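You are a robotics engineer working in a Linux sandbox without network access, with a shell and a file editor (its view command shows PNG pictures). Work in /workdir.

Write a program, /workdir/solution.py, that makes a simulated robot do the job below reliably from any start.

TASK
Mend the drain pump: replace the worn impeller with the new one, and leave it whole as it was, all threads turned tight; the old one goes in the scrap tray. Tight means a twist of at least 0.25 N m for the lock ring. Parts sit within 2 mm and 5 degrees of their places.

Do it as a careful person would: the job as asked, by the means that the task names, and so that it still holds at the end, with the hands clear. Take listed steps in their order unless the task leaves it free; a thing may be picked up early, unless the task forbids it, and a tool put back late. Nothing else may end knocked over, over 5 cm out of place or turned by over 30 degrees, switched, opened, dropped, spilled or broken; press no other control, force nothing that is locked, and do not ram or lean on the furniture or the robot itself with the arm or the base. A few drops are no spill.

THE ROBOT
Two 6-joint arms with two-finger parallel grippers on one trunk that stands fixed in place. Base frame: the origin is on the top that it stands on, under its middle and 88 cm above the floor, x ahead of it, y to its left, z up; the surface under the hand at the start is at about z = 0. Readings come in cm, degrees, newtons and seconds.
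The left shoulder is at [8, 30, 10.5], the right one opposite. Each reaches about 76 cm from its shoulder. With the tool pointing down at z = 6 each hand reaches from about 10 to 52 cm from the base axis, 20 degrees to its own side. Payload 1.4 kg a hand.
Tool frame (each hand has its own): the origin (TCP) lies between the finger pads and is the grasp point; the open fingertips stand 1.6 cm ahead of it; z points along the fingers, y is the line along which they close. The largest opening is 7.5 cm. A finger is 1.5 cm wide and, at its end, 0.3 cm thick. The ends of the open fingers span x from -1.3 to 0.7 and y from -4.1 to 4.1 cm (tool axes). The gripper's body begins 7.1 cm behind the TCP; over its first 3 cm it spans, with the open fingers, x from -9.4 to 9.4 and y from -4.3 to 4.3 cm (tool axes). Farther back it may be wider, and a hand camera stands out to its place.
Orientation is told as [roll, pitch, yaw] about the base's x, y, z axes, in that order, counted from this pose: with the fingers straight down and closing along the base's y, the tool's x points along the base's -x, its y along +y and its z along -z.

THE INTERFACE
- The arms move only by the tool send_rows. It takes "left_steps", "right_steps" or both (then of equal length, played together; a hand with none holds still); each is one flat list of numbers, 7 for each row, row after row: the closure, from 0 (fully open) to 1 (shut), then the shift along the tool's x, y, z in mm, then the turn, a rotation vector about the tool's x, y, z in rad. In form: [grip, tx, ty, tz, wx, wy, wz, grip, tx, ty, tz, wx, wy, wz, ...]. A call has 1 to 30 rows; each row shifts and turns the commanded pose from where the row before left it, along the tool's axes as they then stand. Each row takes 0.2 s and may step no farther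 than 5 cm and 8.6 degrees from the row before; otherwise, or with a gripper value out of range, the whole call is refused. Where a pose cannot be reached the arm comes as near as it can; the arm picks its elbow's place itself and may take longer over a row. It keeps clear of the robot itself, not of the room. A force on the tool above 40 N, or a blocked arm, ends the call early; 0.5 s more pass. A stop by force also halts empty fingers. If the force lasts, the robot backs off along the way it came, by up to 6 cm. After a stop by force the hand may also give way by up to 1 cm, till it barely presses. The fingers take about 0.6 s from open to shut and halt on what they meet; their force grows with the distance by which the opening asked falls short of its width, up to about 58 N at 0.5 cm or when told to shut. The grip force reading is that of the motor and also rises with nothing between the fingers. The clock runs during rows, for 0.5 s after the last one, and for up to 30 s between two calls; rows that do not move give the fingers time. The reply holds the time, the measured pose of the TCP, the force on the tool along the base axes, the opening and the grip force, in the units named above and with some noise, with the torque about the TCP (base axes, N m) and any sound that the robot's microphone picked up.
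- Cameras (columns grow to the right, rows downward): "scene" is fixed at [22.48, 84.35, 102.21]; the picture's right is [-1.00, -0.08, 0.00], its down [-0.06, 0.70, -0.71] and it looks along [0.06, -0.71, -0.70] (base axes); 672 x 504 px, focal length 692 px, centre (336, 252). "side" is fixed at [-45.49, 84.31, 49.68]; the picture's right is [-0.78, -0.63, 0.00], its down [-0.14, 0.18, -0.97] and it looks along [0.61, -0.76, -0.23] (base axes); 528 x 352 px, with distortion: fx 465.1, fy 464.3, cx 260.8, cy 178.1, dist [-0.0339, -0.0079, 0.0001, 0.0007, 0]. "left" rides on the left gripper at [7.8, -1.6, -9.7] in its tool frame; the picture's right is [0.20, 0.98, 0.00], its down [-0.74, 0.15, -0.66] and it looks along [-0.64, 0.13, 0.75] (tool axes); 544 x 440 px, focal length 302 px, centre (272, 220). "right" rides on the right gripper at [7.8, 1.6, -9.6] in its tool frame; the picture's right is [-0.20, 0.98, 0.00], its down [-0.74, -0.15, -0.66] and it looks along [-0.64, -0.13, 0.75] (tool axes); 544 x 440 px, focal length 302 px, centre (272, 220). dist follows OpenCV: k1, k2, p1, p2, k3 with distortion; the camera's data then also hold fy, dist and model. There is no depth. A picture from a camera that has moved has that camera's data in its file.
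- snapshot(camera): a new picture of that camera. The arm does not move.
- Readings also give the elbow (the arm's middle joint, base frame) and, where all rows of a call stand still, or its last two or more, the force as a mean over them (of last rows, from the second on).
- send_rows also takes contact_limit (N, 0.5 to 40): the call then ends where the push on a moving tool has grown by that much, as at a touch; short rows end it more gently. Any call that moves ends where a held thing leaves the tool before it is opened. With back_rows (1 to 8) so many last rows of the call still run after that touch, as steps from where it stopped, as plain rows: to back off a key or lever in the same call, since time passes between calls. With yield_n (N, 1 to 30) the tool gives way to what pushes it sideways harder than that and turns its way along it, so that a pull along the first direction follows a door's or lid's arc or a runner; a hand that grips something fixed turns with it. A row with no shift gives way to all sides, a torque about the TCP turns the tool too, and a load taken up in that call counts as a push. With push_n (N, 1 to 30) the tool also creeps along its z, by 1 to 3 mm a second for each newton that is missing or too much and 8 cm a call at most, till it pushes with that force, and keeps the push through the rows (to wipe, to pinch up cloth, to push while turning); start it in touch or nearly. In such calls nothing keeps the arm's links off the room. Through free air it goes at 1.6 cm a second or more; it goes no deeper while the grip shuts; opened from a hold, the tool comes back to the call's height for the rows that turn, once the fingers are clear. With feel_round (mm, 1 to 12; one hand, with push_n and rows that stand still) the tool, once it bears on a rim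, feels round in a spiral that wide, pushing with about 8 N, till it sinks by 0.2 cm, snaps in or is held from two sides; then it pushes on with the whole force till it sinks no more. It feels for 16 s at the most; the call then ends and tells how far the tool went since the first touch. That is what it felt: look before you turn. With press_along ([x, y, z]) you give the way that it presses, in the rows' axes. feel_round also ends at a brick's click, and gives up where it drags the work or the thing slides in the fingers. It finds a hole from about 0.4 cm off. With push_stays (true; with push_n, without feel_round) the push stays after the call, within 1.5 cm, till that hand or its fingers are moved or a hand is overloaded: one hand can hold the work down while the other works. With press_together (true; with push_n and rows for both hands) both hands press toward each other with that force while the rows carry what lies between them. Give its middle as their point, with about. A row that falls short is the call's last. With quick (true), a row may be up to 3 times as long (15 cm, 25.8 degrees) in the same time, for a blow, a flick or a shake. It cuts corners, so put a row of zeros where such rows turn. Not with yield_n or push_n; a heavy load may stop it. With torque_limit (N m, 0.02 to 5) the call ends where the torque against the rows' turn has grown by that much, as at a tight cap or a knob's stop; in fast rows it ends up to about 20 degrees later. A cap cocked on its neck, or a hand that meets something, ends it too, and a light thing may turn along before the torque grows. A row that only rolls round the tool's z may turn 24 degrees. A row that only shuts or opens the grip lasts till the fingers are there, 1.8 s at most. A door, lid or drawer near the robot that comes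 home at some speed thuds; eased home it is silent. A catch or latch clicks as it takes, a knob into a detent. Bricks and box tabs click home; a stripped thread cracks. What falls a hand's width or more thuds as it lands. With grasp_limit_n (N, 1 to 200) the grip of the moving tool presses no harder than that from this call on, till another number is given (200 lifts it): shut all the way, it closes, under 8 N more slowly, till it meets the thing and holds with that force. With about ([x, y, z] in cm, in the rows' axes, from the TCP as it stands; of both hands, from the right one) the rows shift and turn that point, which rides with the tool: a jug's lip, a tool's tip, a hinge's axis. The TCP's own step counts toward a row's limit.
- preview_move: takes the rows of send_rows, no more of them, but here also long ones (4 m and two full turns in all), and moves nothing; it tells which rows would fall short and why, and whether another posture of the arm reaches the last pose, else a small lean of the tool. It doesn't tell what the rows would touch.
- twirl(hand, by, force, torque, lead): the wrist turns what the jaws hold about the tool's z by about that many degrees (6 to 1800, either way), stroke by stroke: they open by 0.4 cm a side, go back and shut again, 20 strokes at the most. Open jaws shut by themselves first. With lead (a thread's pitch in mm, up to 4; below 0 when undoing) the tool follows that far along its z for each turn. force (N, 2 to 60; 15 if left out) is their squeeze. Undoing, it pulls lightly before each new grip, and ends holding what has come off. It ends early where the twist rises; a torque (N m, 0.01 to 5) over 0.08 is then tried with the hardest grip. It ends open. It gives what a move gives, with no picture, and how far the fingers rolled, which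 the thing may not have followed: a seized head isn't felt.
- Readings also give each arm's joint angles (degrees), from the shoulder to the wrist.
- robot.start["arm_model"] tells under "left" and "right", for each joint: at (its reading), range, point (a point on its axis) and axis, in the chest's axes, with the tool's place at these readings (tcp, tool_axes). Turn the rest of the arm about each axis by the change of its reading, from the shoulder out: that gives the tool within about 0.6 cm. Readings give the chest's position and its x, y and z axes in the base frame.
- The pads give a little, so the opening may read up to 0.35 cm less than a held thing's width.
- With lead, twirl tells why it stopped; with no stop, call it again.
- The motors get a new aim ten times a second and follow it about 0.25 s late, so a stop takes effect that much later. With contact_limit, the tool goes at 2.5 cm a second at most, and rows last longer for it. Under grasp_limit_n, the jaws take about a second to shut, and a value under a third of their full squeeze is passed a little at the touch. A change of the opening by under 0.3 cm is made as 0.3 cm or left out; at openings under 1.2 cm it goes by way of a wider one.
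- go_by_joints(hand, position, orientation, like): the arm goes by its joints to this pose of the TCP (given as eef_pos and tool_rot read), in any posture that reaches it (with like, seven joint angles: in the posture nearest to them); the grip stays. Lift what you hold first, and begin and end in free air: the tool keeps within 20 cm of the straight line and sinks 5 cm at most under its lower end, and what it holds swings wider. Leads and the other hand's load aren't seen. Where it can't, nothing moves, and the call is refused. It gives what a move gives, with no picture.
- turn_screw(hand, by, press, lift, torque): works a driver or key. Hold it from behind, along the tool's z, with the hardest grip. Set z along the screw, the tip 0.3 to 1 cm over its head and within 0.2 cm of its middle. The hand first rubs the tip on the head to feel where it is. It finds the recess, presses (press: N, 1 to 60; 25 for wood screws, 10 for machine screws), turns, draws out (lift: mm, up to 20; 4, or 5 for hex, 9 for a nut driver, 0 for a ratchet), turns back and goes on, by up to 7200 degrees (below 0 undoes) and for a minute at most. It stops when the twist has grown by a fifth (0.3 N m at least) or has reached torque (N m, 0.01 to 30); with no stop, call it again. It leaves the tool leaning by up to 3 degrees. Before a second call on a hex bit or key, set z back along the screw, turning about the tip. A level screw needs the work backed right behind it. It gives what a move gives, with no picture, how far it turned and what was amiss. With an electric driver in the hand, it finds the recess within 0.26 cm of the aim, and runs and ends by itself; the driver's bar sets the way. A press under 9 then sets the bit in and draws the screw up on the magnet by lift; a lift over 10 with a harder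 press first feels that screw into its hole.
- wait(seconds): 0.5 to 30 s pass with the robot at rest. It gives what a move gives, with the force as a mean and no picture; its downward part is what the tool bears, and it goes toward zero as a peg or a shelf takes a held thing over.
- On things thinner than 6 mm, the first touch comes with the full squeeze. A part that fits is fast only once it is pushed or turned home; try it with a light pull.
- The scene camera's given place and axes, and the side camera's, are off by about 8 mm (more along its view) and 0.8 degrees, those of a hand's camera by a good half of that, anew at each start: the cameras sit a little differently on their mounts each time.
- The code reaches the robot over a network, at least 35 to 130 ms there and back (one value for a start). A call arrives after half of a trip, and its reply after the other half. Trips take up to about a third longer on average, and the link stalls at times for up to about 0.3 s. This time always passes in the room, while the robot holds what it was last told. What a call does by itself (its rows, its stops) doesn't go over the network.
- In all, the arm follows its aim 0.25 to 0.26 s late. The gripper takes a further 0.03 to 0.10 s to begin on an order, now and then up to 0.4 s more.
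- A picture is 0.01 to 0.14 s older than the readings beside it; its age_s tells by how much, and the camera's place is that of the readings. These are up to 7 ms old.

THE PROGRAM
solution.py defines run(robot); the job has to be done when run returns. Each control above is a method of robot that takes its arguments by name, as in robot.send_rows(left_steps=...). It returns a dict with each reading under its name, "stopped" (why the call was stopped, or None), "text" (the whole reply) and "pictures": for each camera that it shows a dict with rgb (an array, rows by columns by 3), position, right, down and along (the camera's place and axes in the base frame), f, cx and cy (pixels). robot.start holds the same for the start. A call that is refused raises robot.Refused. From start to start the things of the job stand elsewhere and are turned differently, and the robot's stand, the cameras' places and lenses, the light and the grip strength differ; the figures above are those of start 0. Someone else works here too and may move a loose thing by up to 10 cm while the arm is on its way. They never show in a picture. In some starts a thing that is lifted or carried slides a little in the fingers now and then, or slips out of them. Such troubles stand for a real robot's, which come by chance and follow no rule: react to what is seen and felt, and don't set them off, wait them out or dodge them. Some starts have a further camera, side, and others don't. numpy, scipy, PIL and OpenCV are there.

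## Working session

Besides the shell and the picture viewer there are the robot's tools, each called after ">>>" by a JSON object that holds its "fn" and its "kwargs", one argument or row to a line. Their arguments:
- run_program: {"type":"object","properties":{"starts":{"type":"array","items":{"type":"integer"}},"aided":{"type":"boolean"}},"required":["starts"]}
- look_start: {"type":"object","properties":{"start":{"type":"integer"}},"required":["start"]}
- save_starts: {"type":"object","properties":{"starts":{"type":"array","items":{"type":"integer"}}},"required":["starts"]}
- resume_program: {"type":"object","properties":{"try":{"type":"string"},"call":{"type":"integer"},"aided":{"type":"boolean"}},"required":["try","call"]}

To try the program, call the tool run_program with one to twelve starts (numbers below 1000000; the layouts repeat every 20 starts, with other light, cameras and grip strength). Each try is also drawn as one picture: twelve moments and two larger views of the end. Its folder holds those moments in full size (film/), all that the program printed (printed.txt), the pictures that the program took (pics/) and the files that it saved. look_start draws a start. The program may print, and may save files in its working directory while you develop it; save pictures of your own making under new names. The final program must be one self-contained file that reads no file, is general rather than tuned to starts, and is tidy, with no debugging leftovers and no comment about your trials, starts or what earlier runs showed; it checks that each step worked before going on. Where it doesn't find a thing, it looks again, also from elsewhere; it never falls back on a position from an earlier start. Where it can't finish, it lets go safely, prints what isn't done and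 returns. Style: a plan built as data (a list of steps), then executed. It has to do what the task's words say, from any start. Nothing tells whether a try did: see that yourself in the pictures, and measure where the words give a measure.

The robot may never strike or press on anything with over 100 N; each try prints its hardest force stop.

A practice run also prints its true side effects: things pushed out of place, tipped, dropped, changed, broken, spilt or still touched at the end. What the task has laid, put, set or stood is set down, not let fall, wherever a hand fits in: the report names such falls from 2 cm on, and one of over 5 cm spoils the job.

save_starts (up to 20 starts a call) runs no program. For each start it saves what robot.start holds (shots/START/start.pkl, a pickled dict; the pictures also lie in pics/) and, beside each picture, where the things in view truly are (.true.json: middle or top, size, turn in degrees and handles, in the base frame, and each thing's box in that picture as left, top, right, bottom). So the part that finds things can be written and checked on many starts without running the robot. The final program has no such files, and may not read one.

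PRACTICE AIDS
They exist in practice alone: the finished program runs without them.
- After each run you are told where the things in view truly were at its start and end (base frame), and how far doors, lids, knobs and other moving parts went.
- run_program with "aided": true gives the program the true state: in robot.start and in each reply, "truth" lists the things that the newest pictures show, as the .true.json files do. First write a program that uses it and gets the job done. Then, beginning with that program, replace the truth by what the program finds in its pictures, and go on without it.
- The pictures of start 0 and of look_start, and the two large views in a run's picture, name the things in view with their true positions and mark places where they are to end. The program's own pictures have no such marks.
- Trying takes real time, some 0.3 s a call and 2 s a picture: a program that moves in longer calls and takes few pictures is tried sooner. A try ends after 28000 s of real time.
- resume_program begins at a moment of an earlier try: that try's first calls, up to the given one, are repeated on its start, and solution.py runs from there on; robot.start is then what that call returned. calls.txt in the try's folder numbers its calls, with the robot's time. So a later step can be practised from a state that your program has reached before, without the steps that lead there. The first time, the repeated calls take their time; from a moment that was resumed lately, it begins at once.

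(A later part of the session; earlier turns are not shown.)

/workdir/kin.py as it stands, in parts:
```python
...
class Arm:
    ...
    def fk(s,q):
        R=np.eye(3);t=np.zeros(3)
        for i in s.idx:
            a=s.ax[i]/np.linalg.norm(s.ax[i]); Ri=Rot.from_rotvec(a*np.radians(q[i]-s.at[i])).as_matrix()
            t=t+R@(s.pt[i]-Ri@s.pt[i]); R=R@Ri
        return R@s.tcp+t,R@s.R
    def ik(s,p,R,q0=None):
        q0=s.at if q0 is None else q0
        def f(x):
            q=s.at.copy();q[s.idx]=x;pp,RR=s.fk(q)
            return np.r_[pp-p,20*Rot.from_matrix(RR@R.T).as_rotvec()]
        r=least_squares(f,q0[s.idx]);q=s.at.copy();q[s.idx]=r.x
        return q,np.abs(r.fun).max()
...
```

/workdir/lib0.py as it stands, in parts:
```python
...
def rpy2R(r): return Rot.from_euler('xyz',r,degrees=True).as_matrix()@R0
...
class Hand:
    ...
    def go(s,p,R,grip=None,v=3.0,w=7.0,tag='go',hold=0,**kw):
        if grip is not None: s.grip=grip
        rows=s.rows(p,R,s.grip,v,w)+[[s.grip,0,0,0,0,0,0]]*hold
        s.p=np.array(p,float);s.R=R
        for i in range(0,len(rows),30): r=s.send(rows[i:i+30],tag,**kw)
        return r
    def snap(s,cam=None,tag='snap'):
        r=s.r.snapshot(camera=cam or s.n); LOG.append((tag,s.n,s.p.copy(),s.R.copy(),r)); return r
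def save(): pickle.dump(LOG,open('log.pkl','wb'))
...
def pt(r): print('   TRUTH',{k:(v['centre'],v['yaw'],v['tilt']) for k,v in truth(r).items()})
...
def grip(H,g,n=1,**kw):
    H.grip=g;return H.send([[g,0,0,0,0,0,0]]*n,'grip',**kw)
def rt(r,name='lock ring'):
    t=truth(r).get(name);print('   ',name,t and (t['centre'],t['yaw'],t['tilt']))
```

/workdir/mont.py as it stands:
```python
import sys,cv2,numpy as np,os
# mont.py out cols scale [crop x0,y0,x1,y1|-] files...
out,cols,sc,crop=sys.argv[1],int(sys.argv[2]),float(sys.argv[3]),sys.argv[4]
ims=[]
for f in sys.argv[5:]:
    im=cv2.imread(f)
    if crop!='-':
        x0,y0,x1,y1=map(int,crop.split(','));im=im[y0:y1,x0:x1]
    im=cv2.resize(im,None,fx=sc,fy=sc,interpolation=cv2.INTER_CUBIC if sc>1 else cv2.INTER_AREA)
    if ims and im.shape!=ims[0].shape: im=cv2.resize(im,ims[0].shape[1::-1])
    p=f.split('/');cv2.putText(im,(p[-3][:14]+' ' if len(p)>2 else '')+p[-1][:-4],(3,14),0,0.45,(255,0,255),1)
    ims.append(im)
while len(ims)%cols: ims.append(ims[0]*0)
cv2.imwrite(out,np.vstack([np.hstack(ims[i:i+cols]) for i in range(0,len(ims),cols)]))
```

```bash
cd /workdir; cat >> lib0.py <<'E'
from kin import Arm
import json
DB=np.array([0.3,0.9,0,1.1,0.9,0.45,0.5])
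def settle(H,p,R,n=4,v=2,w=5,tag='set',verbose=False):
    A=H.A;p=np.array(p,float)
    q=np.array(H.last[H.n+'_joint angles']);qt,_=A.ik(p,R,q);qc,_=A.ik(H.p,H.R,q)
    for k in range(n):
        e=qt-q
        if k and np.abs(e).max()<0.25: break
        qc=np.where(np.abs(e)>0.15,qt+DB*np.sign(e),qc) if k==0 else np.where(np.abs(e)>0.15,np.where(np.sign(qc-q)==np.sign(e),qc+e,qt+DB*np.sign(e)),qc)
        pp,RR=A.fk(qc);H.go(pp,RR,v=v,w=w,hold=3,tag=tag)
        q=np.array(H.last[H.n+'_joint angles'])
        if verbose: print('      qerr',(q-qt)[A.idx],'cmd-meas',(qc-q)[A.idx])
    return H.last
E
cat > e4.py <<'E'
def run(robot):
    H=Hand(robot,'right');H.A=Arm(pickle.load(open('/workdir/shots/2/start.pkl','rb')),'right')
    H.p=np.array([32,-5,11.61]);H.R=rpy2R([0,0,35])
    P=np.array([32,-5,0.]);az=43.88;R=rpy2R([0,-15,az]);Z=np.array([0,0,1.])
    settle(H,P+11.7*Z,R,verbose=True);H.snap()
    grip(H,1,grasp_limit_n=20);H.snap()
    for z in (13,15,17.5): rt(settle(H,P+z*Z,R,n=2,v=0.5,verbose=True));H.snap()
    Q=np.array([24,-20,0.]);R2=rpy2R([0,-15,30])
    H.go(Q+17*Z,R2);settle(H,Q+4*Z,R2,n=2);H.snap()
    rt(settle(H,Q+2.3*Z,R2,n=1,v=0.5));grip(H,0);pt(H.snap())
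    H.go(Q+17*Z,R2);H.go(P+18*Z,R);settle(H,P+16*Z,R,n=1);H.snap()
    save()
E
cat lib0.py e4.py | sed 's/^from kin import Arm/import sys;sys.path.insert(0,"\/workdir")\nfrom kin import Arm/' > solution.py
```

```text
(no output)
```

>>> {"fn": "resume_program", "kwargs": {
  "try": "005_start2",
  "call": 47,
  "aided": true
}}

```text
start 2: the program ran to its end; ended at 95 s after 26 calls; force stops 0; side effects: none; picture: runs/006_start2/film.png
truly, at the start (base frame, cm): coin trap middle [32.0, -5.0, 11.6], turned -90.0 degrees; inlet cover middle [32.0, -5.0, 13.0], turned -90.0 degrees; new impeller middle [33.3, 7.9, 2.7], turned -94.0 degrees; lock ring middle [32.0, -5.0, 11.0], turned -90.0 degrees; scrap top [39.0, -25.0, 1.3], turned -90.0 degrees; scrap tray middle [39.0, -25.0, 2.0], turned -90.0 degrees; wringer crank middle [34.5, 47.0, 14.5], turned to 0.0 degrees (shut 0.0, open 360.0); scrubbing brush middle [55.0, -35.0, 2.0], turned -165.0 degrees; wringer top roller middle [33.0, 47.0, 19.9], turned to -0.0 degrees (shut 0.0, open 360.0); crank washer crank middle [25.0, -41.0, 21.9], turned to -0.0 degrees (shut 0.0, open 360.0); drain pump middle [32.0, -5.0, 5.9], turned -90.0 degrees; pump board middle [33.0, -5.0, 1.0], turned -90.0 degrees; soap bar middle [58.0, -49.0, 1.7], turned -110.0 degrees; pump leaflet middle [57.0, -5.0, 14.3], turned -90.0 degrees; crank washer middle [25.0, -62.2, 12.0], turned 90.0 degrees
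truly, at the end (base frame, cm): coin trap middle [32.0, -5.0, 11.6], turned -63.0 degrees; inlet cover middle [31.9, -5.1, 13.0], turned -37.0 degrees; new impeller middle [33.3, 7.9, 2.7], turned -94.0 degrees; lock ring middle [23.8, -20.4, 1.9], turned 127.0 degrees; scrap top [39.0, -25.0, 1.3], turned -90.0 degrees; drain pump middle [32.0, -5.0, 5.9], turned -90.0 degrees; pump board middle [33.0, -5.0, 1.0], turned -90.0 degrees; wringer crank middle [34.5, 47.0, 14.5], turned to 0.0 degrees (shut 0.0, open 360.0); wringer top roller middle [33.0, 47.0, 19.9], turned to -0.0 degrees (shut 0.0, open 360.0); pump leaflet middle [57.0, -5.0, 14.3], turned -90.0 degrees; scrap tray middle [39.0, -25.0, 2.0], turned -90.0 degrees; crank washer crank middle [25.0, -41.0, 21.9], turned to -0.0 degrees (shut 0.0, open 360.0); scrubbing brush middle [55.0, -35.0, 2.0], turned -165.0 degrees
truly, parts that move: wringer crank turns from 0 (shut) to 360 (open) degrees: 0 at the start, 0 to 0 on the way, 0 at the end; wringer top roller turns from 0 (shut) to 360 (open) degrees: -0 at the start, -0 to -0 on the way, -0 at the end; crank washer crank turns from 0 (shut) to 360 (open) degrees: -0 at the start, -0 to -0 on the way, -0 at the end
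-2.2, -2.3] T[0.07, -0.03, 0.01] gap5.83 gf16.7 stop=None pics=[]
      qerr [ 0.02  0.14 -0.21  0.16 -0.1   0.  ] cmd-meas [ 0.46  1.01 -1.89  1.37  0.55 -0.5 ]
    lock ring ([31.9, -5.0, 14.7], 140.0, 0)
set        t=77.8 cmd[31.96 -4.85 17.44][ -0.58 -14.3   44.88] got[31.95, -4.96, 17.22][0.1, -15.0, 44.0] F[-2.6, -3.1, -2.1] T[0.06, -0.04, 0.03] gap5.83 gf17.1 stop=None pics=[]
      qerr [ 0.02 -0.2   0.87 -0.66 -0.1  -0.1 ] cmd-meas [ 0.46  1.1  -1.97  1.56  0.55 -0.4 ]
set        t=79.2 cmd[31.98 -4.84 17.7 ][ -0.58 -14.3   44.88] got[31.97, -4.99, 17.51][0.1, -15.0, 44.0] F[-2.6, -2.4, -2.3] T[0.06, -0.03, -0.01] gap5.83 gf16.6 stop=None pics=[]
      qerr [ 0.02 -0.    0.07  0.04 -0.1  -0.1 ] cmd-meas [ 0.46  1.11 -2.04  1.52  0.55 -0.4 ]
    lock ring ([31.8, -5.1, 17.3], 140.0, 0)
go         t=81.0 cmd[ 24. -20.  17.][  0. -15.  30.] got[24.44, -19.57, 17.12][0.0, -16.2, 29.5] F[0.5, 0.9, 1.4] T[0.0, -0.03, -0.05] gap5.83 gf16.9 stop=None pics=[]
set        t=83.5 cmd[ 23.71 -20.18   3.24][  0.34 -13.91  30.21] got[23.66, -20.11, 3.31][0.0, -14.0, 29.7] F[-0.9, -0.2, 0.7] T[0.0, 0.0, -0.03] gap5.83 gf17.3 stop=None pics=[]
set        t=84.9 cmd[ 24.35 -19.97   4.77][  0.14 -16.11  30.52] got[23.96, -20.11, 3.66][-0.1, -14.8, 29.9] F[0.0, 0.2, -3.1] T[0.07, -0.02, 0.0] gap5.83 gf17.0 stop=None pics=[]
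set        t=87.5 cmd[ 23.57 -20.06   1.56][  0.22 -13.91  31.33] got[23.77, -20.12, 2.6][-0.1, -14.6, 30.9] F[-1.7, -2.1, 14.6] T[0.24, 0.32, 0.01] gap5.81 gf17.0 stop=None pics=[]
    lock ring ([23.7, -20.2, 2.5], 127.0, 0)
grip       t=89.7 cmd[ 23.57 -20.06   1.56][  0.22 -13.91  31.33] got[24.03, -20.51, 2.78][-1.5, -14.7, 31.0] F[-0.2, -1.0, 2.0] T[0.01, 0.04, 0.01] gap7.5 gf0.1 stop=None pics=[]
   TRUTH {'coin trap': ([32.0, -5.0, 11.6], -63.0, 0), 'inlet cover': ([31.9, -5.1, 13.0], -37.0, 0), 'new impeller': ([33.3, 7.9, 2.7], -94.0, 0), 'lock ring': ([23.8, -20.4, 1.9], 127.0, 0), 'drain pump': ([32.0, -5.0, 5.9], -90.0, 0)}
go         t=91.6 cmd[ 24. -20.  17.][  0. -15.  30.] got[24.49, -20.03, 16.56][-0.5, -16.1, 30.4] F[-1.5, -1.3, -1.1] T[0.01, -0.03, 0.03] gap7.5 gf0.0 stop=None pics=[]
go         t=93.3 cmd[32. -5. 18.][  0.   -15.    43.88] got[32.33, -4.87, 17.67][0.3, -16.1, 42.6] F[-2.7, -1.4, -2.3] T[0.02, -0.02, -0.04] gap7.5 gf0.1 stop=None pics=[]
set        t=94.7 cmd[31.83 -4.95 16.05][ -0.14 -15.7   44.7 ] got[31.96, -5.04, 15.57][0.1, -14.4, 43.5] F[2.9, 1.9, 1.9] T[-0.01, 0.04, -0.03] gap7.5 gf0.0 stop=None pics=[]
```

```bash
cd /workdir; R=runs/006_start2; head -22 $R/printed.txt | sed "s/pics=.*//" | cut -c1-200; P=$R/pics; ls $P/*.png;  python3 mont.py v/a.png 4 1.3 120,0,430,330 $(ls $P/*right.png | tail -8)
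```

```text
set        t=65.1 cmd[31.91 -5.06 11.74][ -0.59 -15.7   44.7 ] got[31.94, -5.18, 11.06][0.2, -14.3, 43.5] F[2.8, 2.0, 1.4] T[0.01, 0.06, 0.02] gap7.48 gf0.0 stop=None 
      qerr [-0.18  0.27  1.   -0.57 -0.1   0.1 ] cmd-meas [ 0.48 -1.17  0.1  -0.33  0.55 -0.6 ]
set        t=66.5 cmd[31.93 -4.88 12.89][ -0.6  -16.36  44.88] got[31.92, -5.04, 11.24][0.1, -14.5, 43.8] F[-0.4, -0.1, -2.5] T[0.05, -0.02, -0.01] gap7.48 gf0.0 stop=None 
      qerr [ 0.02  0.27  0.7  -0.37 -0.1   0.1 ] cmd-meas [ 0.46 -1.44 -1.8   1.27  0.55 -0.6 ]
set        t=67.8 cmd[32.02 -4.8  13.37][ -0.6  -16.97  44.88] got[32.05, -4.9, 11.75][0.1, -15.2, 43.8] F[0.5, -0.6, -2.3] T[0.06, -0.03, -0.02] gap7.48 gf0.1 stop=None 
      qerr [ 0.02 -0.03 -0.1  -0.17 -0.1   0.1 ] cmd-meas [ 0.46 -1.41 -1.71  1.44  0.55 -0.6 ]
grip       t=69.4 cmd[32.02 -4.8  13.37][ -0.6  -16.97  44.88] got[32.07, -4.88, 11.92][0.1, -15.3, 43.9] F[-0.3, -0.6, -0.9] T[0.03, -0.02, 0.03] gap5.83 gf17.0 stop=None 
set        t=70.9 cmd[31.98 -4.84 12.95][ -0.58 -14.3   44.88] got[31.98, -4.93, 12.83][0.1, -15.1, 43.9] F[-2.7, -3.0, -1.6] T[0.06, -0.04, 0.02] gap5.83 gf16.5 stop=None 
      qerr [ 0.02 -0.11  0.47 -0.55 -0.1   0.  ] cmd-meas [ 0.46  1.01 -1.57  1.45  0.55 -0.5 ]
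set        t=72.3 cmd[31.94 -4.87 13.16][ -0.58 -14.21  44.88] got[31.89, -5.01, 12.84][0.1, -14.8, 43.9] F[-3.1, -1.6, -1.3] T[0.04, -0.03, -0.02] gap5.83 gf17.4 stop=None 
      qerr [ 0.02 -0.11  0.47 -0.15 -0.1   0.  ] cmd-meas [ 0.46  1.01 -2.03  1.6   0.55 -0.5 ]
    lock ring ([31.8, -5.1, 12.6], 140.0, 0)
set        t=74.3 cmd[31.97 -4.84 14.95][ -0.58 -14.3   44.88] got[31.9, -5.02, 14.71][0.1, -14.9, 44.0] F[-2.3, -2.9, -3.2] T[0.03, 0.01, 0.02] gap5.83 gf17.0 stop=None 
      qerr [ 0.02 -0.26  0.99 -0.64 -0.1   0.  ] cmd-meas [ 0.46  1.16 -2.09  1.54  0.55 -0.5 ]
set        t=75.6 cmd[32.05 -4.77 15.24][ -0.58 -14.4   44.88] got[31.98, -4.92, 14.97][0.1, -14.9, 44.0] F[-1.9, -2.2, -2.3] T[0.07, -0.03, 0.01] gap5.83 gf16.7 stop=None 
      qerr [ 0.02  0.14 -0.21  0.16 -0.1   0.  ] cmd-meas [ 0.46  1.01 -1.89  1.37  0.55 -0.5 ]
    lock ring ([31.9, -5.0, 14.7], 140.0, 0)
set        t=77.8 cmd[31.96 -4.85 17.44][ -0.58 -14.3   44.88] got[31.95, -4.96, 17.22][0.1, -15.0, 44.0] F[-2.6, -3.1, -2.1] T[0.06, -0.04, 0.03] gap5.83 gf17.1 stop=None 
      qerr [ 0.02 -0.2   0.87 -0.66 -0.1  -0.1 ] cmd-meas [ 0.46  1.1  -1.97  1.56  0.55 -0.4 ]
set        t=79.2 cmd[31.98 -4.84 17.7 ][ -0.58 -14.3   44.88] got[31.97, -4.99, 17.51][0.1, -15.0, 44.0] F[-2.6, -2.4, -2.3] T[0.06, -0.03, -0.01] gap5.83 gf16.6 stop=None 
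      qerr [ 0.02 -0.    0.07  0.04 -0.1  -0.1 ] cmd-meas [ 0.46  1.11 -2.04  1.52  0.55 -0.4 ]
    lock ring ([31.8, -5.1, 17.3], 140.0, 0)
runs/006_start2/pics/059_right.png
runs/006_start2/pics/063_right.png
runs/006_start2/pics/066_right.png
runs/006_start2/pics/069_right.png
runs/006_start2/pics/073_right.png
runs/006_start2/pics/076_right.png
runs/006_start2/pics/081_right.png
runs/006_start2/pics/085_right.png
runs/006_start2/pics/090_right.png
```

View /workdir/v/a.png

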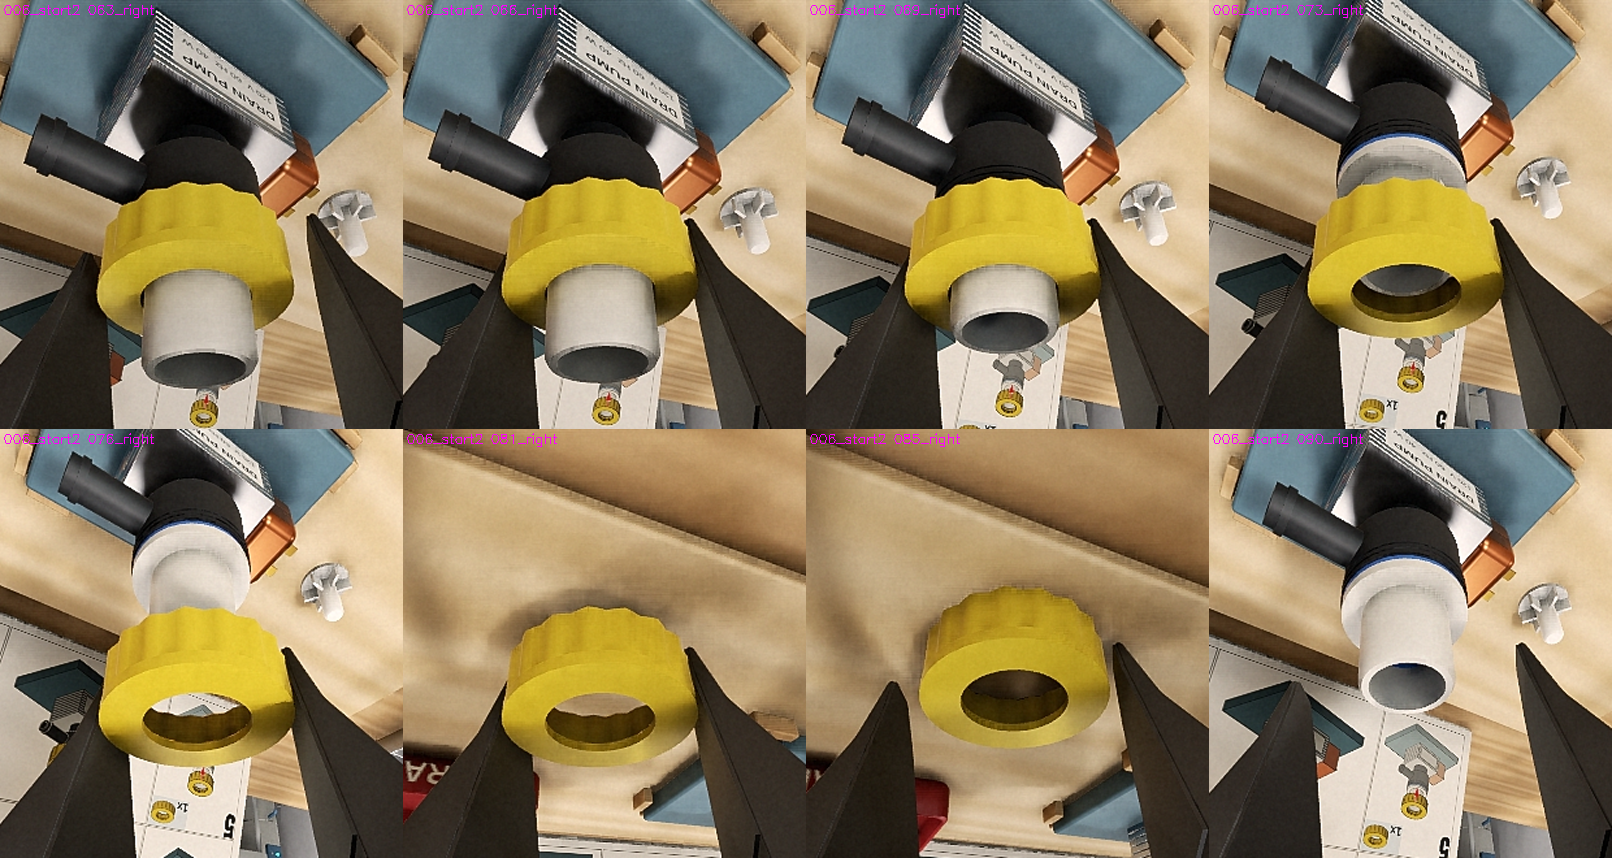

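```bash
cd /workdir; cat > mk.sh <<'E'
cat lib0.py $1 | sed 's/^from kin import Arm/import sys;sys.path.insert(0,"\/workdir")\nfrom kin import Arm/' > solution.py
E
sed -i 's/^DB=.*/DB=np.array([0.4,1.1,0,1.5,1.2,0.5,0.5])/' lib0.py
cat > e5.py <<'E'
def run(robot):
    H=Hand(robot,'right');H.A=Arm(pickle.load(open('/workdir/shots/2/start.pkl','rb')),'right')
    H.p=np.array([31.83,-4.95,16.05]);H.R=rpy2R([-0.14,-15.7,44.7])
    P=np.array([32,-5,0.]);az=43.88;R=rpy2R([0,-15,az]);Z=np.array([0,0,1.])
    settle(H,P+13.9*Z,R,n=2);H.snap()
    grip(H,1,grasp_limit_n=15);H.snap()
    for z in (15,17.5): rt(settle(H,P+z*Z,R,n=2,v=0.5),'inlet cover');H.snap()
    Q=np.array([28,-29,0.]);R2=rpy2R([0,-15,10])
    H.go(Q+17*Z,R2);settle(H,Q+5*Z,R2,n=2)
    rt(settle(H,Q+3.5*Z,R2,n=1,v=0.5),'inlet cover');grip(H,0);pt(H.snap())
    H.go(Q+17*Z,R2);H.go(P+18*Z,R);settle(H,P+15*Z,R,n=1);H.snap()
    settle(H,P+13.0*Z,R,n=3);H.snap()
    grip(H,1,grasp_limit_n=15);H.snap()
    for z in (14,16.5): rt(settle(H,P+z*Z,R,n=2,v=0.5),'coin trap');H.snap()
    Q=np.array([30,-21,0.]);R2=rpy2R([0,-15,20])
    H.go(Q+17*Z,R2);settle(H,Q+5*Z,R2,n=2)
    rt(settle(H,Q+3.5*Z,R2,n=1,v=0.5),'coin trap');grip(H,0.4);pt(H.snap())
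    H.go(Q+17*Z,R2);H.go(P+18*Z,R);settle(H,P+15*Z,R,n=1);H.snap()
    settle(H,P+13.5*Z,rpy2R([0,0,az]),n=1);r=H.snap();print(r['truth'])
    save()
E
sh mk.sh e5.py
```

```text
(no output)
```

>>> {"fn": "resume_program", "kwargs": {
  "try": "006_start2",
  "call": 73,
  "aided": true
}}

```text
start 2: the program ran to its end; ended at 157 s after 45 calls; force stops 0; side effects: none; picture: runs/007_start2/film.png
truly, at the start (base frame, cm): coin trap middle [32.0, -5.0, 11.6], turned -90.0 degrees; inlet cover middle [32.0, -5.0, 13.0], turned -90.0 degrees; new impeller middle [33.3, 7.9, 2.7], turned -94.0 degrees; lock ring middle [32.0, -5.0, 11.0], turned -90.0 degrees; scrap top [39.0, -25.0, 1.3], turned -90.0 degrees; scrap tray middle [39.0, -25.0, 2.0], turned -90.0 degrees; wringer crank middle [34.5, 47.0, 14.5], turned to 0.0 degrees (shut 0.0, open 360.0); scrubbing brush middle [55.0, -35.0, 2.0], turned -165.0 degrees; wringer top roller middle [33.0, 47.0, 19.9], turned to -0.0 degrees (shut 0.0, open 360.0); crank washer crank middle [25.0, -41.0, 21.9], turned to -0.0 degrees (shut 0.0, open 360.0); drain pump middle [32.0, -5.0, 5.9], turned -90.0 degrees; pump board middle [33.0, -5.0, 1.0], turned -90.0 degrees; soap bar middle [58.0, -49.0, 1.7], turned -110.0 degrees; pump leaflet middle [57.0, -5.0, 14.3], turned -90.0 degrees; crank washer middle [25.0, -62.2, 12.0], turned 90.0 degrees
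truly, at the end (base frame, cm): coin trap middle [29.8, -21.1, 2.2], turned -87.0 degrees; inlet cover middle [27.3, -29.0, 2.7], turned -70.0 degrees; new impeller middle [33.3, 7.9, 2.7], turned -94.0 degrees; lock ring middle [23.8, -20.4, 1.9], turned 127.0 degrees; worn impeller middle [32.0, -5.0, 10.3], turned -90.0 degrees; scrap top [39.0, -25.0, 1.3], turned -90.0 degrees; drain pump middle [32.0, -5.0, 5.9], turned -90.0 degrees; pump board middle [33.0, -5.0, 1.0], turned -90.0 degrees; wringer crank middle [34.5, 47.0, 14.5], turned to 0.0 degrees (shut 0.0, open 360.0); wringer top roller middle [33.0, 47.0, 19.9], turned to -0.0 degrees (shut 0.0, open 360.0); pump leaflet middle [57.0, -5.0, 14.3], turned -90.0 degrees; scrap tray middle [39.0, -25.0, 2.0], turned -90.0 degrees; crank washer crank middle [25.0, -41.0, 21.9], turned to -0.0 degrees (shut 0.0, open 360.0); scrubbing brush middle [55.0, -35.0, 2.0], turned -165.0 degrees
truly, parts that move: wringer crank turns from 0 (shut) to 360 (open) degrees: 0 at the start, 0 to 0 on the way, 0 at the end; wringer top roller turns from 0 (shut) to 360 (open) degrees: -0 at the start, -0 to -0 on the way, -0 at the end; crank washer crank turns from 0 (shut) to 360 (open) degrees: -0 at the start, -0 to -0 on the way, -0 at the end
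.2 cmd[32. -5. 18.][  0.   -15.    43.88] got[32.2, -4.92, 17.64][0.4, -16.2, 42.5] F[-3.5, -1.7, -2.1] T[-0.01, -0.03, -0.03] gap4.51 gf0.0 stop=None pics=[]
set        t=154.8 cmd[31.76 -4.93 14.99][ -0.14 -15.8   44.8 ] got[31.91, -5.11, 14.27][0.2, -14.2, 43.7] F[3.4, 2.4, 2.5] T[-0.02, 0.04, 0.0] gap4.51 gf0.0 stop=None pics=[]
set        t=156.8 cmd[32.   -4.91 13.47][-0.49  0.8  44.78] got[32.01, -5.01, 13.27][-0.1, 0.2, 43.9] F[-2.5, -3.2, -1.8] T[0.08, -0.03, -0.05] gap4.51 gf0.1 stop=None pics=[]
[{'name': 'coin trap', 'centre': [29.8, -21.1, 2.2], 'size': [4.7, 4.7, 2.7], 'yaw': -87.0, 'tilt': 0, 'foot_top_z': [0.9, 3.6]}, {'name': 'inlet cover', 'centre': [27.3, -29.0, 2.7], 'size': [4.7, 4.7, 3.6], 'yaw': -70.0, 'tilt': 0, 'foot_top_z': [0.9, 4.5]}, {'name': 'new impeller', 'centre': [33.3, 7.9, 2.7], 'size': [3.4, 3.4, 3.5], 'yaw': -94.0, 'tilt': 0, 'foot_top_z': [0.9, 4.4]}, {'name': 'lock ring', 'centre': [23.8, -20.4, 1.9], 'size': [5.9, 5.9, 2.0], 'yaw': 127.0, 'tilt': 0, 'foot_top_z': [0.9, 2.9]}, {'name': 'worn impeller', 'centre': [32.0, -5.0, 10.3], 'size': [3.4, 3.4, 3.5], 'yaw': -90.0, 'tilt': 0, 'foot_top_z': [8.5, 12.0]}, {'name': 'scrap', 'top': [39.0, -25.0, 1.3], 'size': [10.4, 7.9], 'yaw': -90.0}, {'name': 'drain pump', 'centre': [32.0, -5.0, 5.9], 'size': [14.0, 11.0, 10.0], 'yaw': -90.0, 'tilt': 0, 'foot_top_z': [0.9, 10.9]}, {'name': 'pump board', 'centre': [33.0, -5.0, 1.0], 'size': [60.0, 27.0, 1.9], 'yaw': -90.0, 'tilt': 0, 'foot_top_z': [0.0, 1.9]}, {'name': 'wringer crank', 'centre': [34.5, 47.0, 14.5], 'handles': [[59.5, 47.0, 24.0]], 'moves': 'turns', 'axis': [1.0, 0.0, 0.0], 'pivot': [33.0, 47.0, 14.0], 'now': 0.0, 'shut_open': [0.0, 360.0]}, {'name': 'wringer top roller', 'centre': [33.0, 47.0, 19.9], 'moves': 'turns', 'axis': [1.0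, 0.0, 0.0], 'pivot': [33.0, 47.0, 19.9], 'now': -0.0, 'shut_open': [0.0, 360.0]}, {'name': 'pump leaflet', 'centre': [57.0, -5.0, 14.3], 'size': [42.0, 14.5, 28.7], 'yaw': -90.0, 'tilt': 0, 'foot_top_z': [0.0, 28.7]}, {'name': 'scrap tray', 'centre': [39.0, -25.0, 2.0], 'size': [11.0, 8.5, 2.2], 'yaw': -90.0, 'tilt': 0, 'foot_top_z': [0.9, 3.1]}, {'name': 'crank washer crank', 'centre': [25.0, -41.0, 21.9], 'handles': [[25.0, -39.5, 23.0]], 'moves': 'turns', 'axis': [0.0, 1.0, 0.0], 'pivot': [25.0, -44.0, 16.0], 'now': -0.0, 'shut_open': [0.0, 360.0]}, {'name': 'scrubbing brush', 'centre': [55.0, -35.0, 2.0], 'size': [14.0, 5.0, 4.0], 'yaw': -165.0, 'tilt': 0, 'foot_top_z': [0.0, 4.0]}]
```

```bash
cd /workdir; R=runs/007_start2; grep -E "^grip|^    " $R/printed.txt | sed "s/pics=.*//" | cut -c1-200; P=$R/pics;  python3 mont.py v/a.png 4 1.6 150,20,400,270 $(ls $P/*right.png | tail -13 | sed '3d')
```

```text
grip       t=101.2 cmd[31.86 -4.95 15.54][ -0.25 -16.93  45.02] got[31.98, -5.0, 14.1][-0.1, -15.6, 44.1] F[1.1, 0.4, 0.3] T[-0.01, -0.04, -0.02] gap3.18 gf9.1 stop=None 
    inlet cover ([31.9, -5.1, 13.8], -36.0, 1)
    inlet cover ([31.9, -5.1, 16.6], -36.0, 1)
    inlet cover ([27.3, -29.0, 2.7], -70.0, 0)
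grip       t=118.4 cmd[ 27.5  -29.03   2.49][  0.68 -13.71  10.42] got[27.45, -28.96, 3.57][0.1, -14.0, 10.1] F[0.5, 0.0, -0.2] T[0.01, 0.01, 0.0] gap7.5 gf0.0 stop=None 
grip       t=132.5 cmd[31.87 -5.03 14.66][ -0.65 -16.36  44.8 ] got[31.92, -4.98, 13.21][-0.1, -15.0, 44.0] F[-0.6, 0.8, -0.1] T[0.04, -0.01, -0.01] gap2.3 gf10.7 stop=None 
    coin trap ([32.0, -4.9, 12.4], -63.0, 0)
    coin trap ([31.9, -5.0, 15.0], -63.0, 0)
    coin trap ([29.8, -21.1, 2.2], -87.0, 0)
grip       t=149.9 cmd[ 29.4  -20.88   2.43][  0.52 -13.6   20.92] got[29.75, -21.03, 3.57][0.1, -14.5, 19.9] F[0.0, -0.1, -0.1] T[0.01, 0.02, -0.01] gap4.51 gf0.1 stop=None 
```

View /workdir/v/a.png

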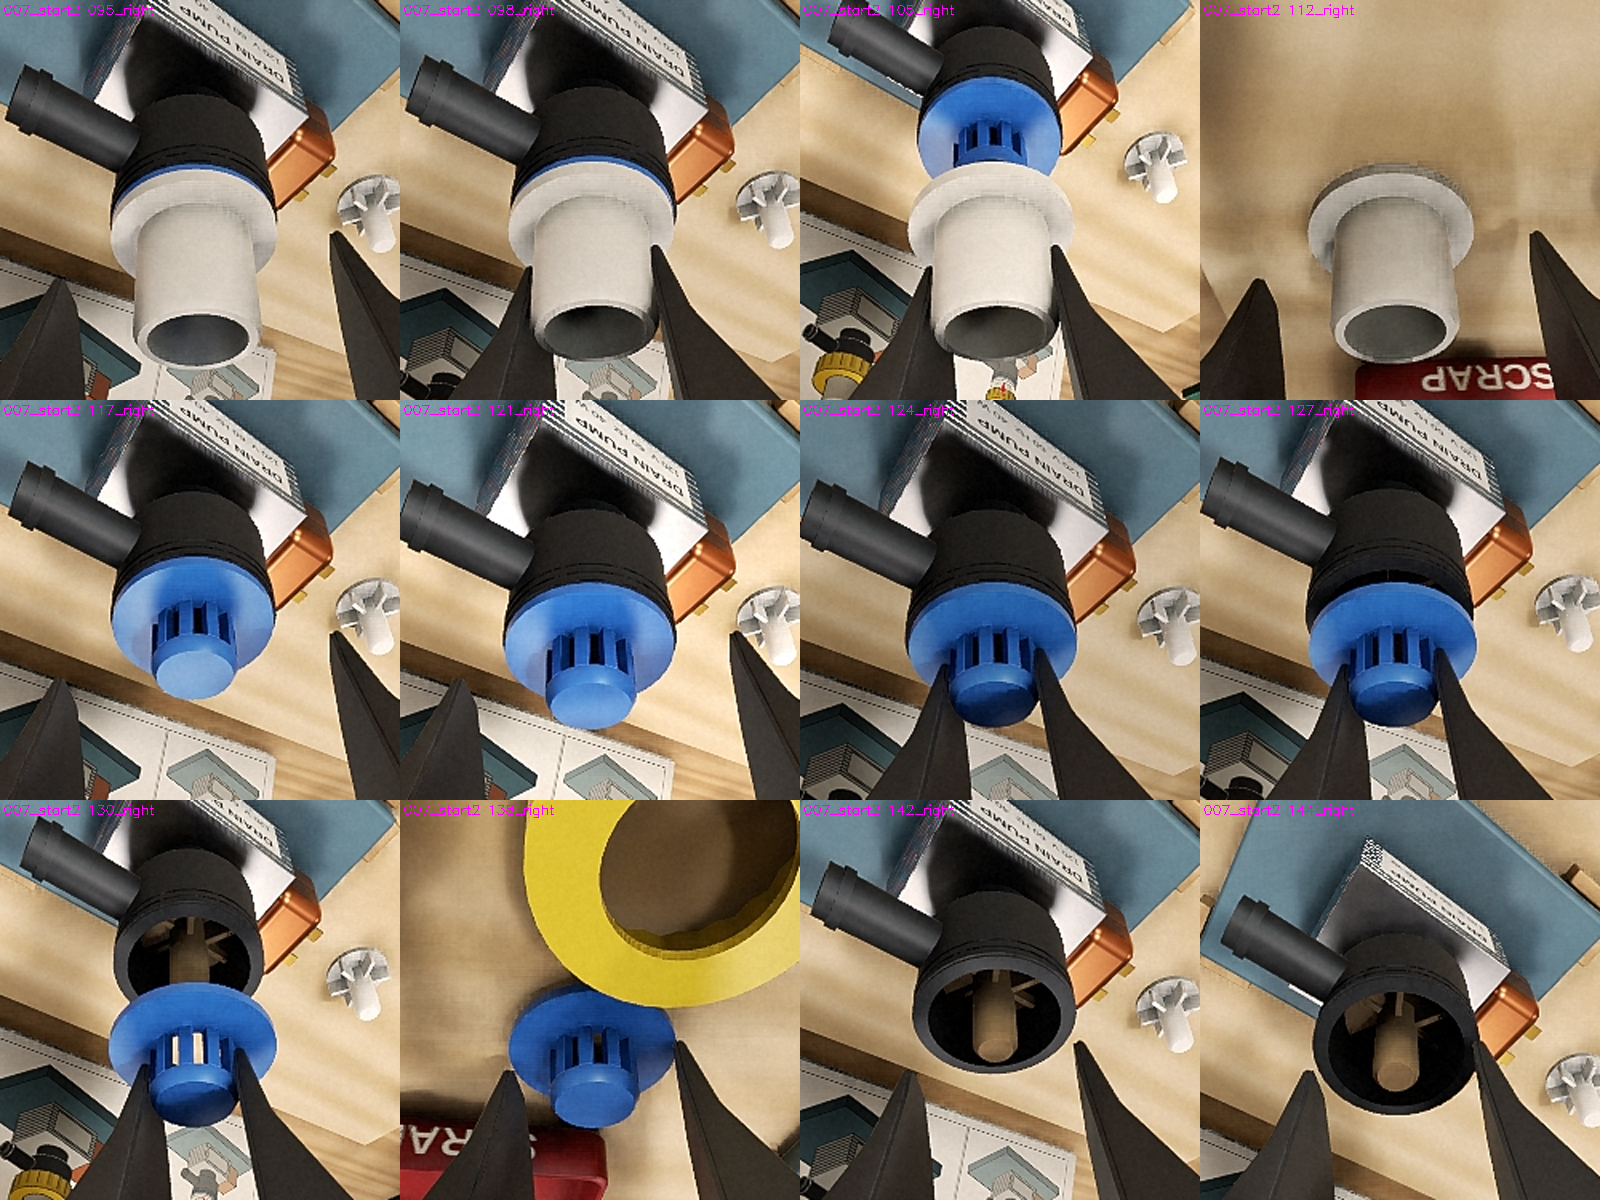

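```bash
cd /workdir; cat > e6.py <<'E'
def run(robot):
    H=Hand(robot,'right');H.A=Arm(pickle.load(open('/workdir/shots/2/start.pkl','rb')),'right')
    H.p=np.array([32.,-4.91,13.47]);H.R=rpy2R([-0.49,0.8,44.78]);H.grip=0.4
    P=np.array([32,-5,0.]);az=43.88;R=rpy2R([0,-15,az]);Z=np.array([0,0,1.])
    grip(H,0.7);settle(H,P+13.5*Z,R,n=2)
    settle(H,P+12.2*Z,R,n=3);H.snap()
    grip(H,1,grasp_limit_n=15);H.snap()
    for z in (13,14,17): rt(settle(H,P+z*Z,R,n=2,v=0.5),'worn impeller');H.snap()
    H.go(P+19*Z+[-3,-3,0],rpy2R([0,-15,az]));H.snap()
    Q=np.array([39,-25,0.]);R2=rpy2R([0,-15,10])
    H.go(Q+17*Z,R2);settle(H,Q+6*Z,R2,n=2);H.snap()
    rt(settle(H,Q+4.9*Z,R2,n=1,v=0.5),'worn impeller');grip(H,0.6);pt(H.snap())
    H.go(Q+17*Z,R2);H.go(P+18*Z,R);settle(H,P+15*Z,R,n=1);H.snap()
    settle(H,P+14*Z+[3,3,0],rpy2R([0,0,az]),n=1);r=H.snap()
    settle(H,P+14*Z+[2,2,0],rpy2R([0,-5,az]),n=1);r=H.snap();H.snap('scene')
    save()
E
sh mk.sh e6.py
```

```text
(no output)
```

>>> {"fn": "resume_program", "kwargs": {
  "try": "007_start2",
  "call": 118,
  "aided": true
}}

```text
start 2: the program ran to its end; ended at 199 s after 36 calls; force stops 0; side effects: none; picture: runs/008_start2/film.png
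truly, at the start (base frame, cm): coin trap middle [32.0, -5.0, 11.6], turned -90.0 degrees; inlet cover middle [32.0, -5.0, 13.0], turned -90.0 degrees; new impeller middle [33.3, 7.9, 2.7], turned -94.0 degrees; lock ring middle [32.0, -5.0, 11.0], turned -90.0 degrees; scrap top [39.0, -25.0, 1.3], turned -90.0 degrees; scrap tray middle [39.0, -25.0, 2.0], turned -90.0 degrees; wringer crank middle [34.5, 47.0, 14.5], turned to 0.0 degrees (shut 0.0, open 360.0); scrubbing brush middle [55.0, -35.0, 2.0], turned -165.0 degrees; wringer top roller middle [33.0, 47.0, 19.9], turned to -0.0 degrees (shut 0.0, open 360.0); crank washer crank middle [25.0, -41.0, 21.9], turned to -0.0 degrees (shut 0.0, open 360.0); drain pump middle [32.0, -5.0, 5.9], turned -90.0 degrees; pump board middle [33.0, -5.0, 1.0], turned -90.0 degrees; soap bar middle [58.0, -49.0, 1.7], turned -110.0 degrees; pump leaflet middle [57.0, -5.0, 14.3], turned -90.0 degrees; crank washer middle [25.0, -62.2, 12.0], turned 90.0 degrees
truly, at the end (base frame, cm): coin trap middle [29.8, -21.1, 2.2], turned -87.0 degrees; inlet cover middle [27.3, -29.0, 2.7], turned -70.0 degrees; new impeller middle [33.3, 7.9, 2.7], turned -94.0 degrees; lock ring middle [23.8, -20.4, 1.9], turned 127.0 degrees; worn impeller middle [38.8, -25.1, 3.1], turned -124.0 degrees; scrap top [39.0, -25.0, 1.3], turned -90.0 degrees; drain pump middle [32.0, -5.0, 5.9], turned -90.0 degrees; pump board middle [33.0, -5.0, 1.0], turned -90.0 degrees; wringer crank middle [34.5, 47.0, 14.5], turned to 0.0 degrees (shut 0.0, open 360.0); wringer top roller middle [33.0, 47.0, 19.9], turned to -0.0 degrees (shut 0.0, open 360.0); pump leaflet middle [57.0, -5.0, 14.3], turned -90.0 degrees; scrap tray middle [39.0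, -25.0, 2.0], turned -90.0 degrees; crank washer crank middle [25.0, -41.0, 21.9], turned to -0.0 degrees (shut 0.0, open 360.0); scrubbing brush middle [55.0, -35.0, 2.0], turned -165.0 degrees
truly, parts that move: wringer crank turns from 0 (shut) to 360 (open) degrees: 0 at the start, 0 to 0 on the way, 0 at the end; wringer top roller turns from 0 (shut) to 360 (open) degrees: -0 at the start, -0 to -0 on the way, -0 at the end; crank washer crank turns from 0 (shut) to 360 (open) degrees: -0 at the start, -0 to -0 on the way, -0 at the end
     t=178.4 cmd[31.83 -4.67 17.18][  0.37 -14.32  44.8 ] got[31.94, -4.92, 16.96][0.1, -14.8, 44.1] F[-2.8, -2.0, -3.5] T[0.07, -0.04, -0.02] gap1.21 gf11.7 stop=None pics=[]
    worn impeller ([32.0, -4.9, 15.2], -91.0, 1)
go         t=179.4 cmd[29. -8. 19.][  0.   -15.    43.88] got[29.59, -7.4, 18.86][0.1, -16.2, 43.9] F[2.3, 1.3, 2.0] T[0.09, -0.03, 0.02] gap1.21 gf12.1 stop=None pics=[]
go         t=181.4 cmd[ 39. -25.  17.][ -0. -15.  10.] got[37.94, -25.22, 16.36][-0.5, -13.1, 9.7] F[-2.2, -0.4, -2.8] T[0.07, 0.09, -0.01] gap1.21 gf11.6 stop=None pics=[]
set        t=184.0 cmd[ 38.62 -25.18   4.76][  0.41 -13.62  10.11] got[38.63, -25.19, 5.25][-0.2, -14.3, 9.7] F[0.5, 0.2, 1.3] T[-0.01, 0.06, -0.01] gap1.21 gf11.6 stop=None pics=[]
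set        t=185.5 cmd[ 39.36 -25.03   7.26][  0.47 -16.42  10.13] got[38.98, -25.11, 5.75][0.0, -14.9, 9.7] F[0.1, 1.0, -1.9] T[0.02, -0.03, -0.01] gap1.21 gf11.6 stop=None pics=[]
set        t=188.3 cmd[ 38.5  -24.69   3.66][  0.57 -13.62  10.91] got[38.71, -24.94, 4.64][0.2, -14.6, 10.1] F[0.7, -0.8, 8.3] T[0.06, 0.11, -0.02] gap1.21 gf11.3 stop=None pics=[]
    worn impeller ([38.8, -25.1, 3.1], -124.0, 0)
grip       t=190.1 cmd[ 38.5  -24.69   3.66][  0.57 -13.62  10.91] got[38.74, -24.99, 4.71][0.1, -14.6, 9.9] F[0.2, -0.1, 0.2] T[0.0, 0.03, -0.01] gap3.01 gf0.2 stop=None pics=[]
   TRUTH {'coin trap': ([29.8, -21.1, 2.2], -87.0, 0), 'inlet cover': ([27.3, -29.0, 2.7], -70.0, 0), 'new impeller': ([33.3, 7.9, 2.7], -94.0, 0), 'lock ring': ([23.8, -20.4, 1.9], 127.0, 0), 'worn impeller': ([38.8, -25.1, 3.1], -124.0, 0), 'drain pump': ([32.0, -5.0, 5.9], -90.0, 0)}
go         t=191.7 cmd[ 39. -25.  17.][ -0. -15.  10.] got[39.78, -24.86, 15.84][0.1, -15.6, 9.9] F[0.2, 0.8, -0.7] T[-0.01, -0.02, 0.0] gap3.01 gf0.0 stop=None pics=[]
go         t=193.9 cmd[32. -5. 18.][  0.   -15.    43.88] got[31.92, -4.99, 17.76][0.4, -16.1, 44.0] F[-2.0, -2.5, -3.6] T[-0.02, -0.08, 0.0] gap3.01 gf0.0 stop=None pics=[]
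set        t=195.6 cmd[32.13 -5.08 13.46][ -0.5  -13.23  43.88] got[31.87, -5.04, 14.08][0.0, -14.1, 44.0] F[0.3, 0.6, 1.0] T[0.01, 0.03, 0.05] gap3.01 gf0.0 stop=None pics=[]
set        t=196.8 cmd[35.11 -2.21 13.85][-0.5   0.8  43.88] got[34.5, -2.61, 13.44][-0.2, -4.1, 44.0] F[-4.0, -4.1, -2.5] T[0.04, -0.01, 0.04] gap3.01 gf0.1 stop=None pics=[]
set        t=198.4 cmd[34.08 -3.14 14.08][-0.44 -5.8  43.3 ] got[33.28, -3.75, 12.82][0.0, -7.6, 43.7] F[4.1, 3.7, 2.4] T[-0.02, 0.07, 0.04] gap3.01 gf0.1 stop=None pics=[]
```

```bash
cd /workdir; R=runs/008_start2; grep -E "^grip|^    " $R/printed.txt | sed "s/pics=.*//" | cut -c1-200; P=$R/pics;  python3 mont.py v/a.png 4 1.6 150,20,400,270 $(ls $P/*right.png | tail -12 )
```

```text
grip       t=158.8 cmd[32.   -4.91 13.47][-0.49  0.8  44.78] got[32.0, -4.97, 13.26][-0.1, 0.1, 43.9] F[-2.2, -2.5, -1.4] T[0.04, -0.01, -0.02] gap2.45 gf0.0 stop=None 
grip       t=167.7 cmd[31.89 -4.61 12.27][  0.37 -14.32  44.8 ] got[31.85, -4.97, 12.0][0.0, -14.5, 44.0] F[-2.2, -3.7, -0.9] T[0.15, 0.09, -0.04] gap1.22 gf12.7 stop=None 
    worn impeller ([32.1, -4.9, 11.9], -91.0, 0)
    worn impeller ([32.0, -5.0, 12.1], -91.0, 1)
    worn impeller ([32.0, -4.9, 15.2], -91.0, 1)
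    worn impeller ([38.8, -25.1, 3.1], -124.0, 0)
grip       t=190.1 cmd[ 38.5  -24.69   3.66][  0.57 -13.62  10.91] got[38.74, -24.99, 4.71][0.1, -14.6, 9.9] F[0.2, -0.1, 0.2] T[0.0, 0.03, -0.01] gap3.01 gf0.2 stop=None 
```

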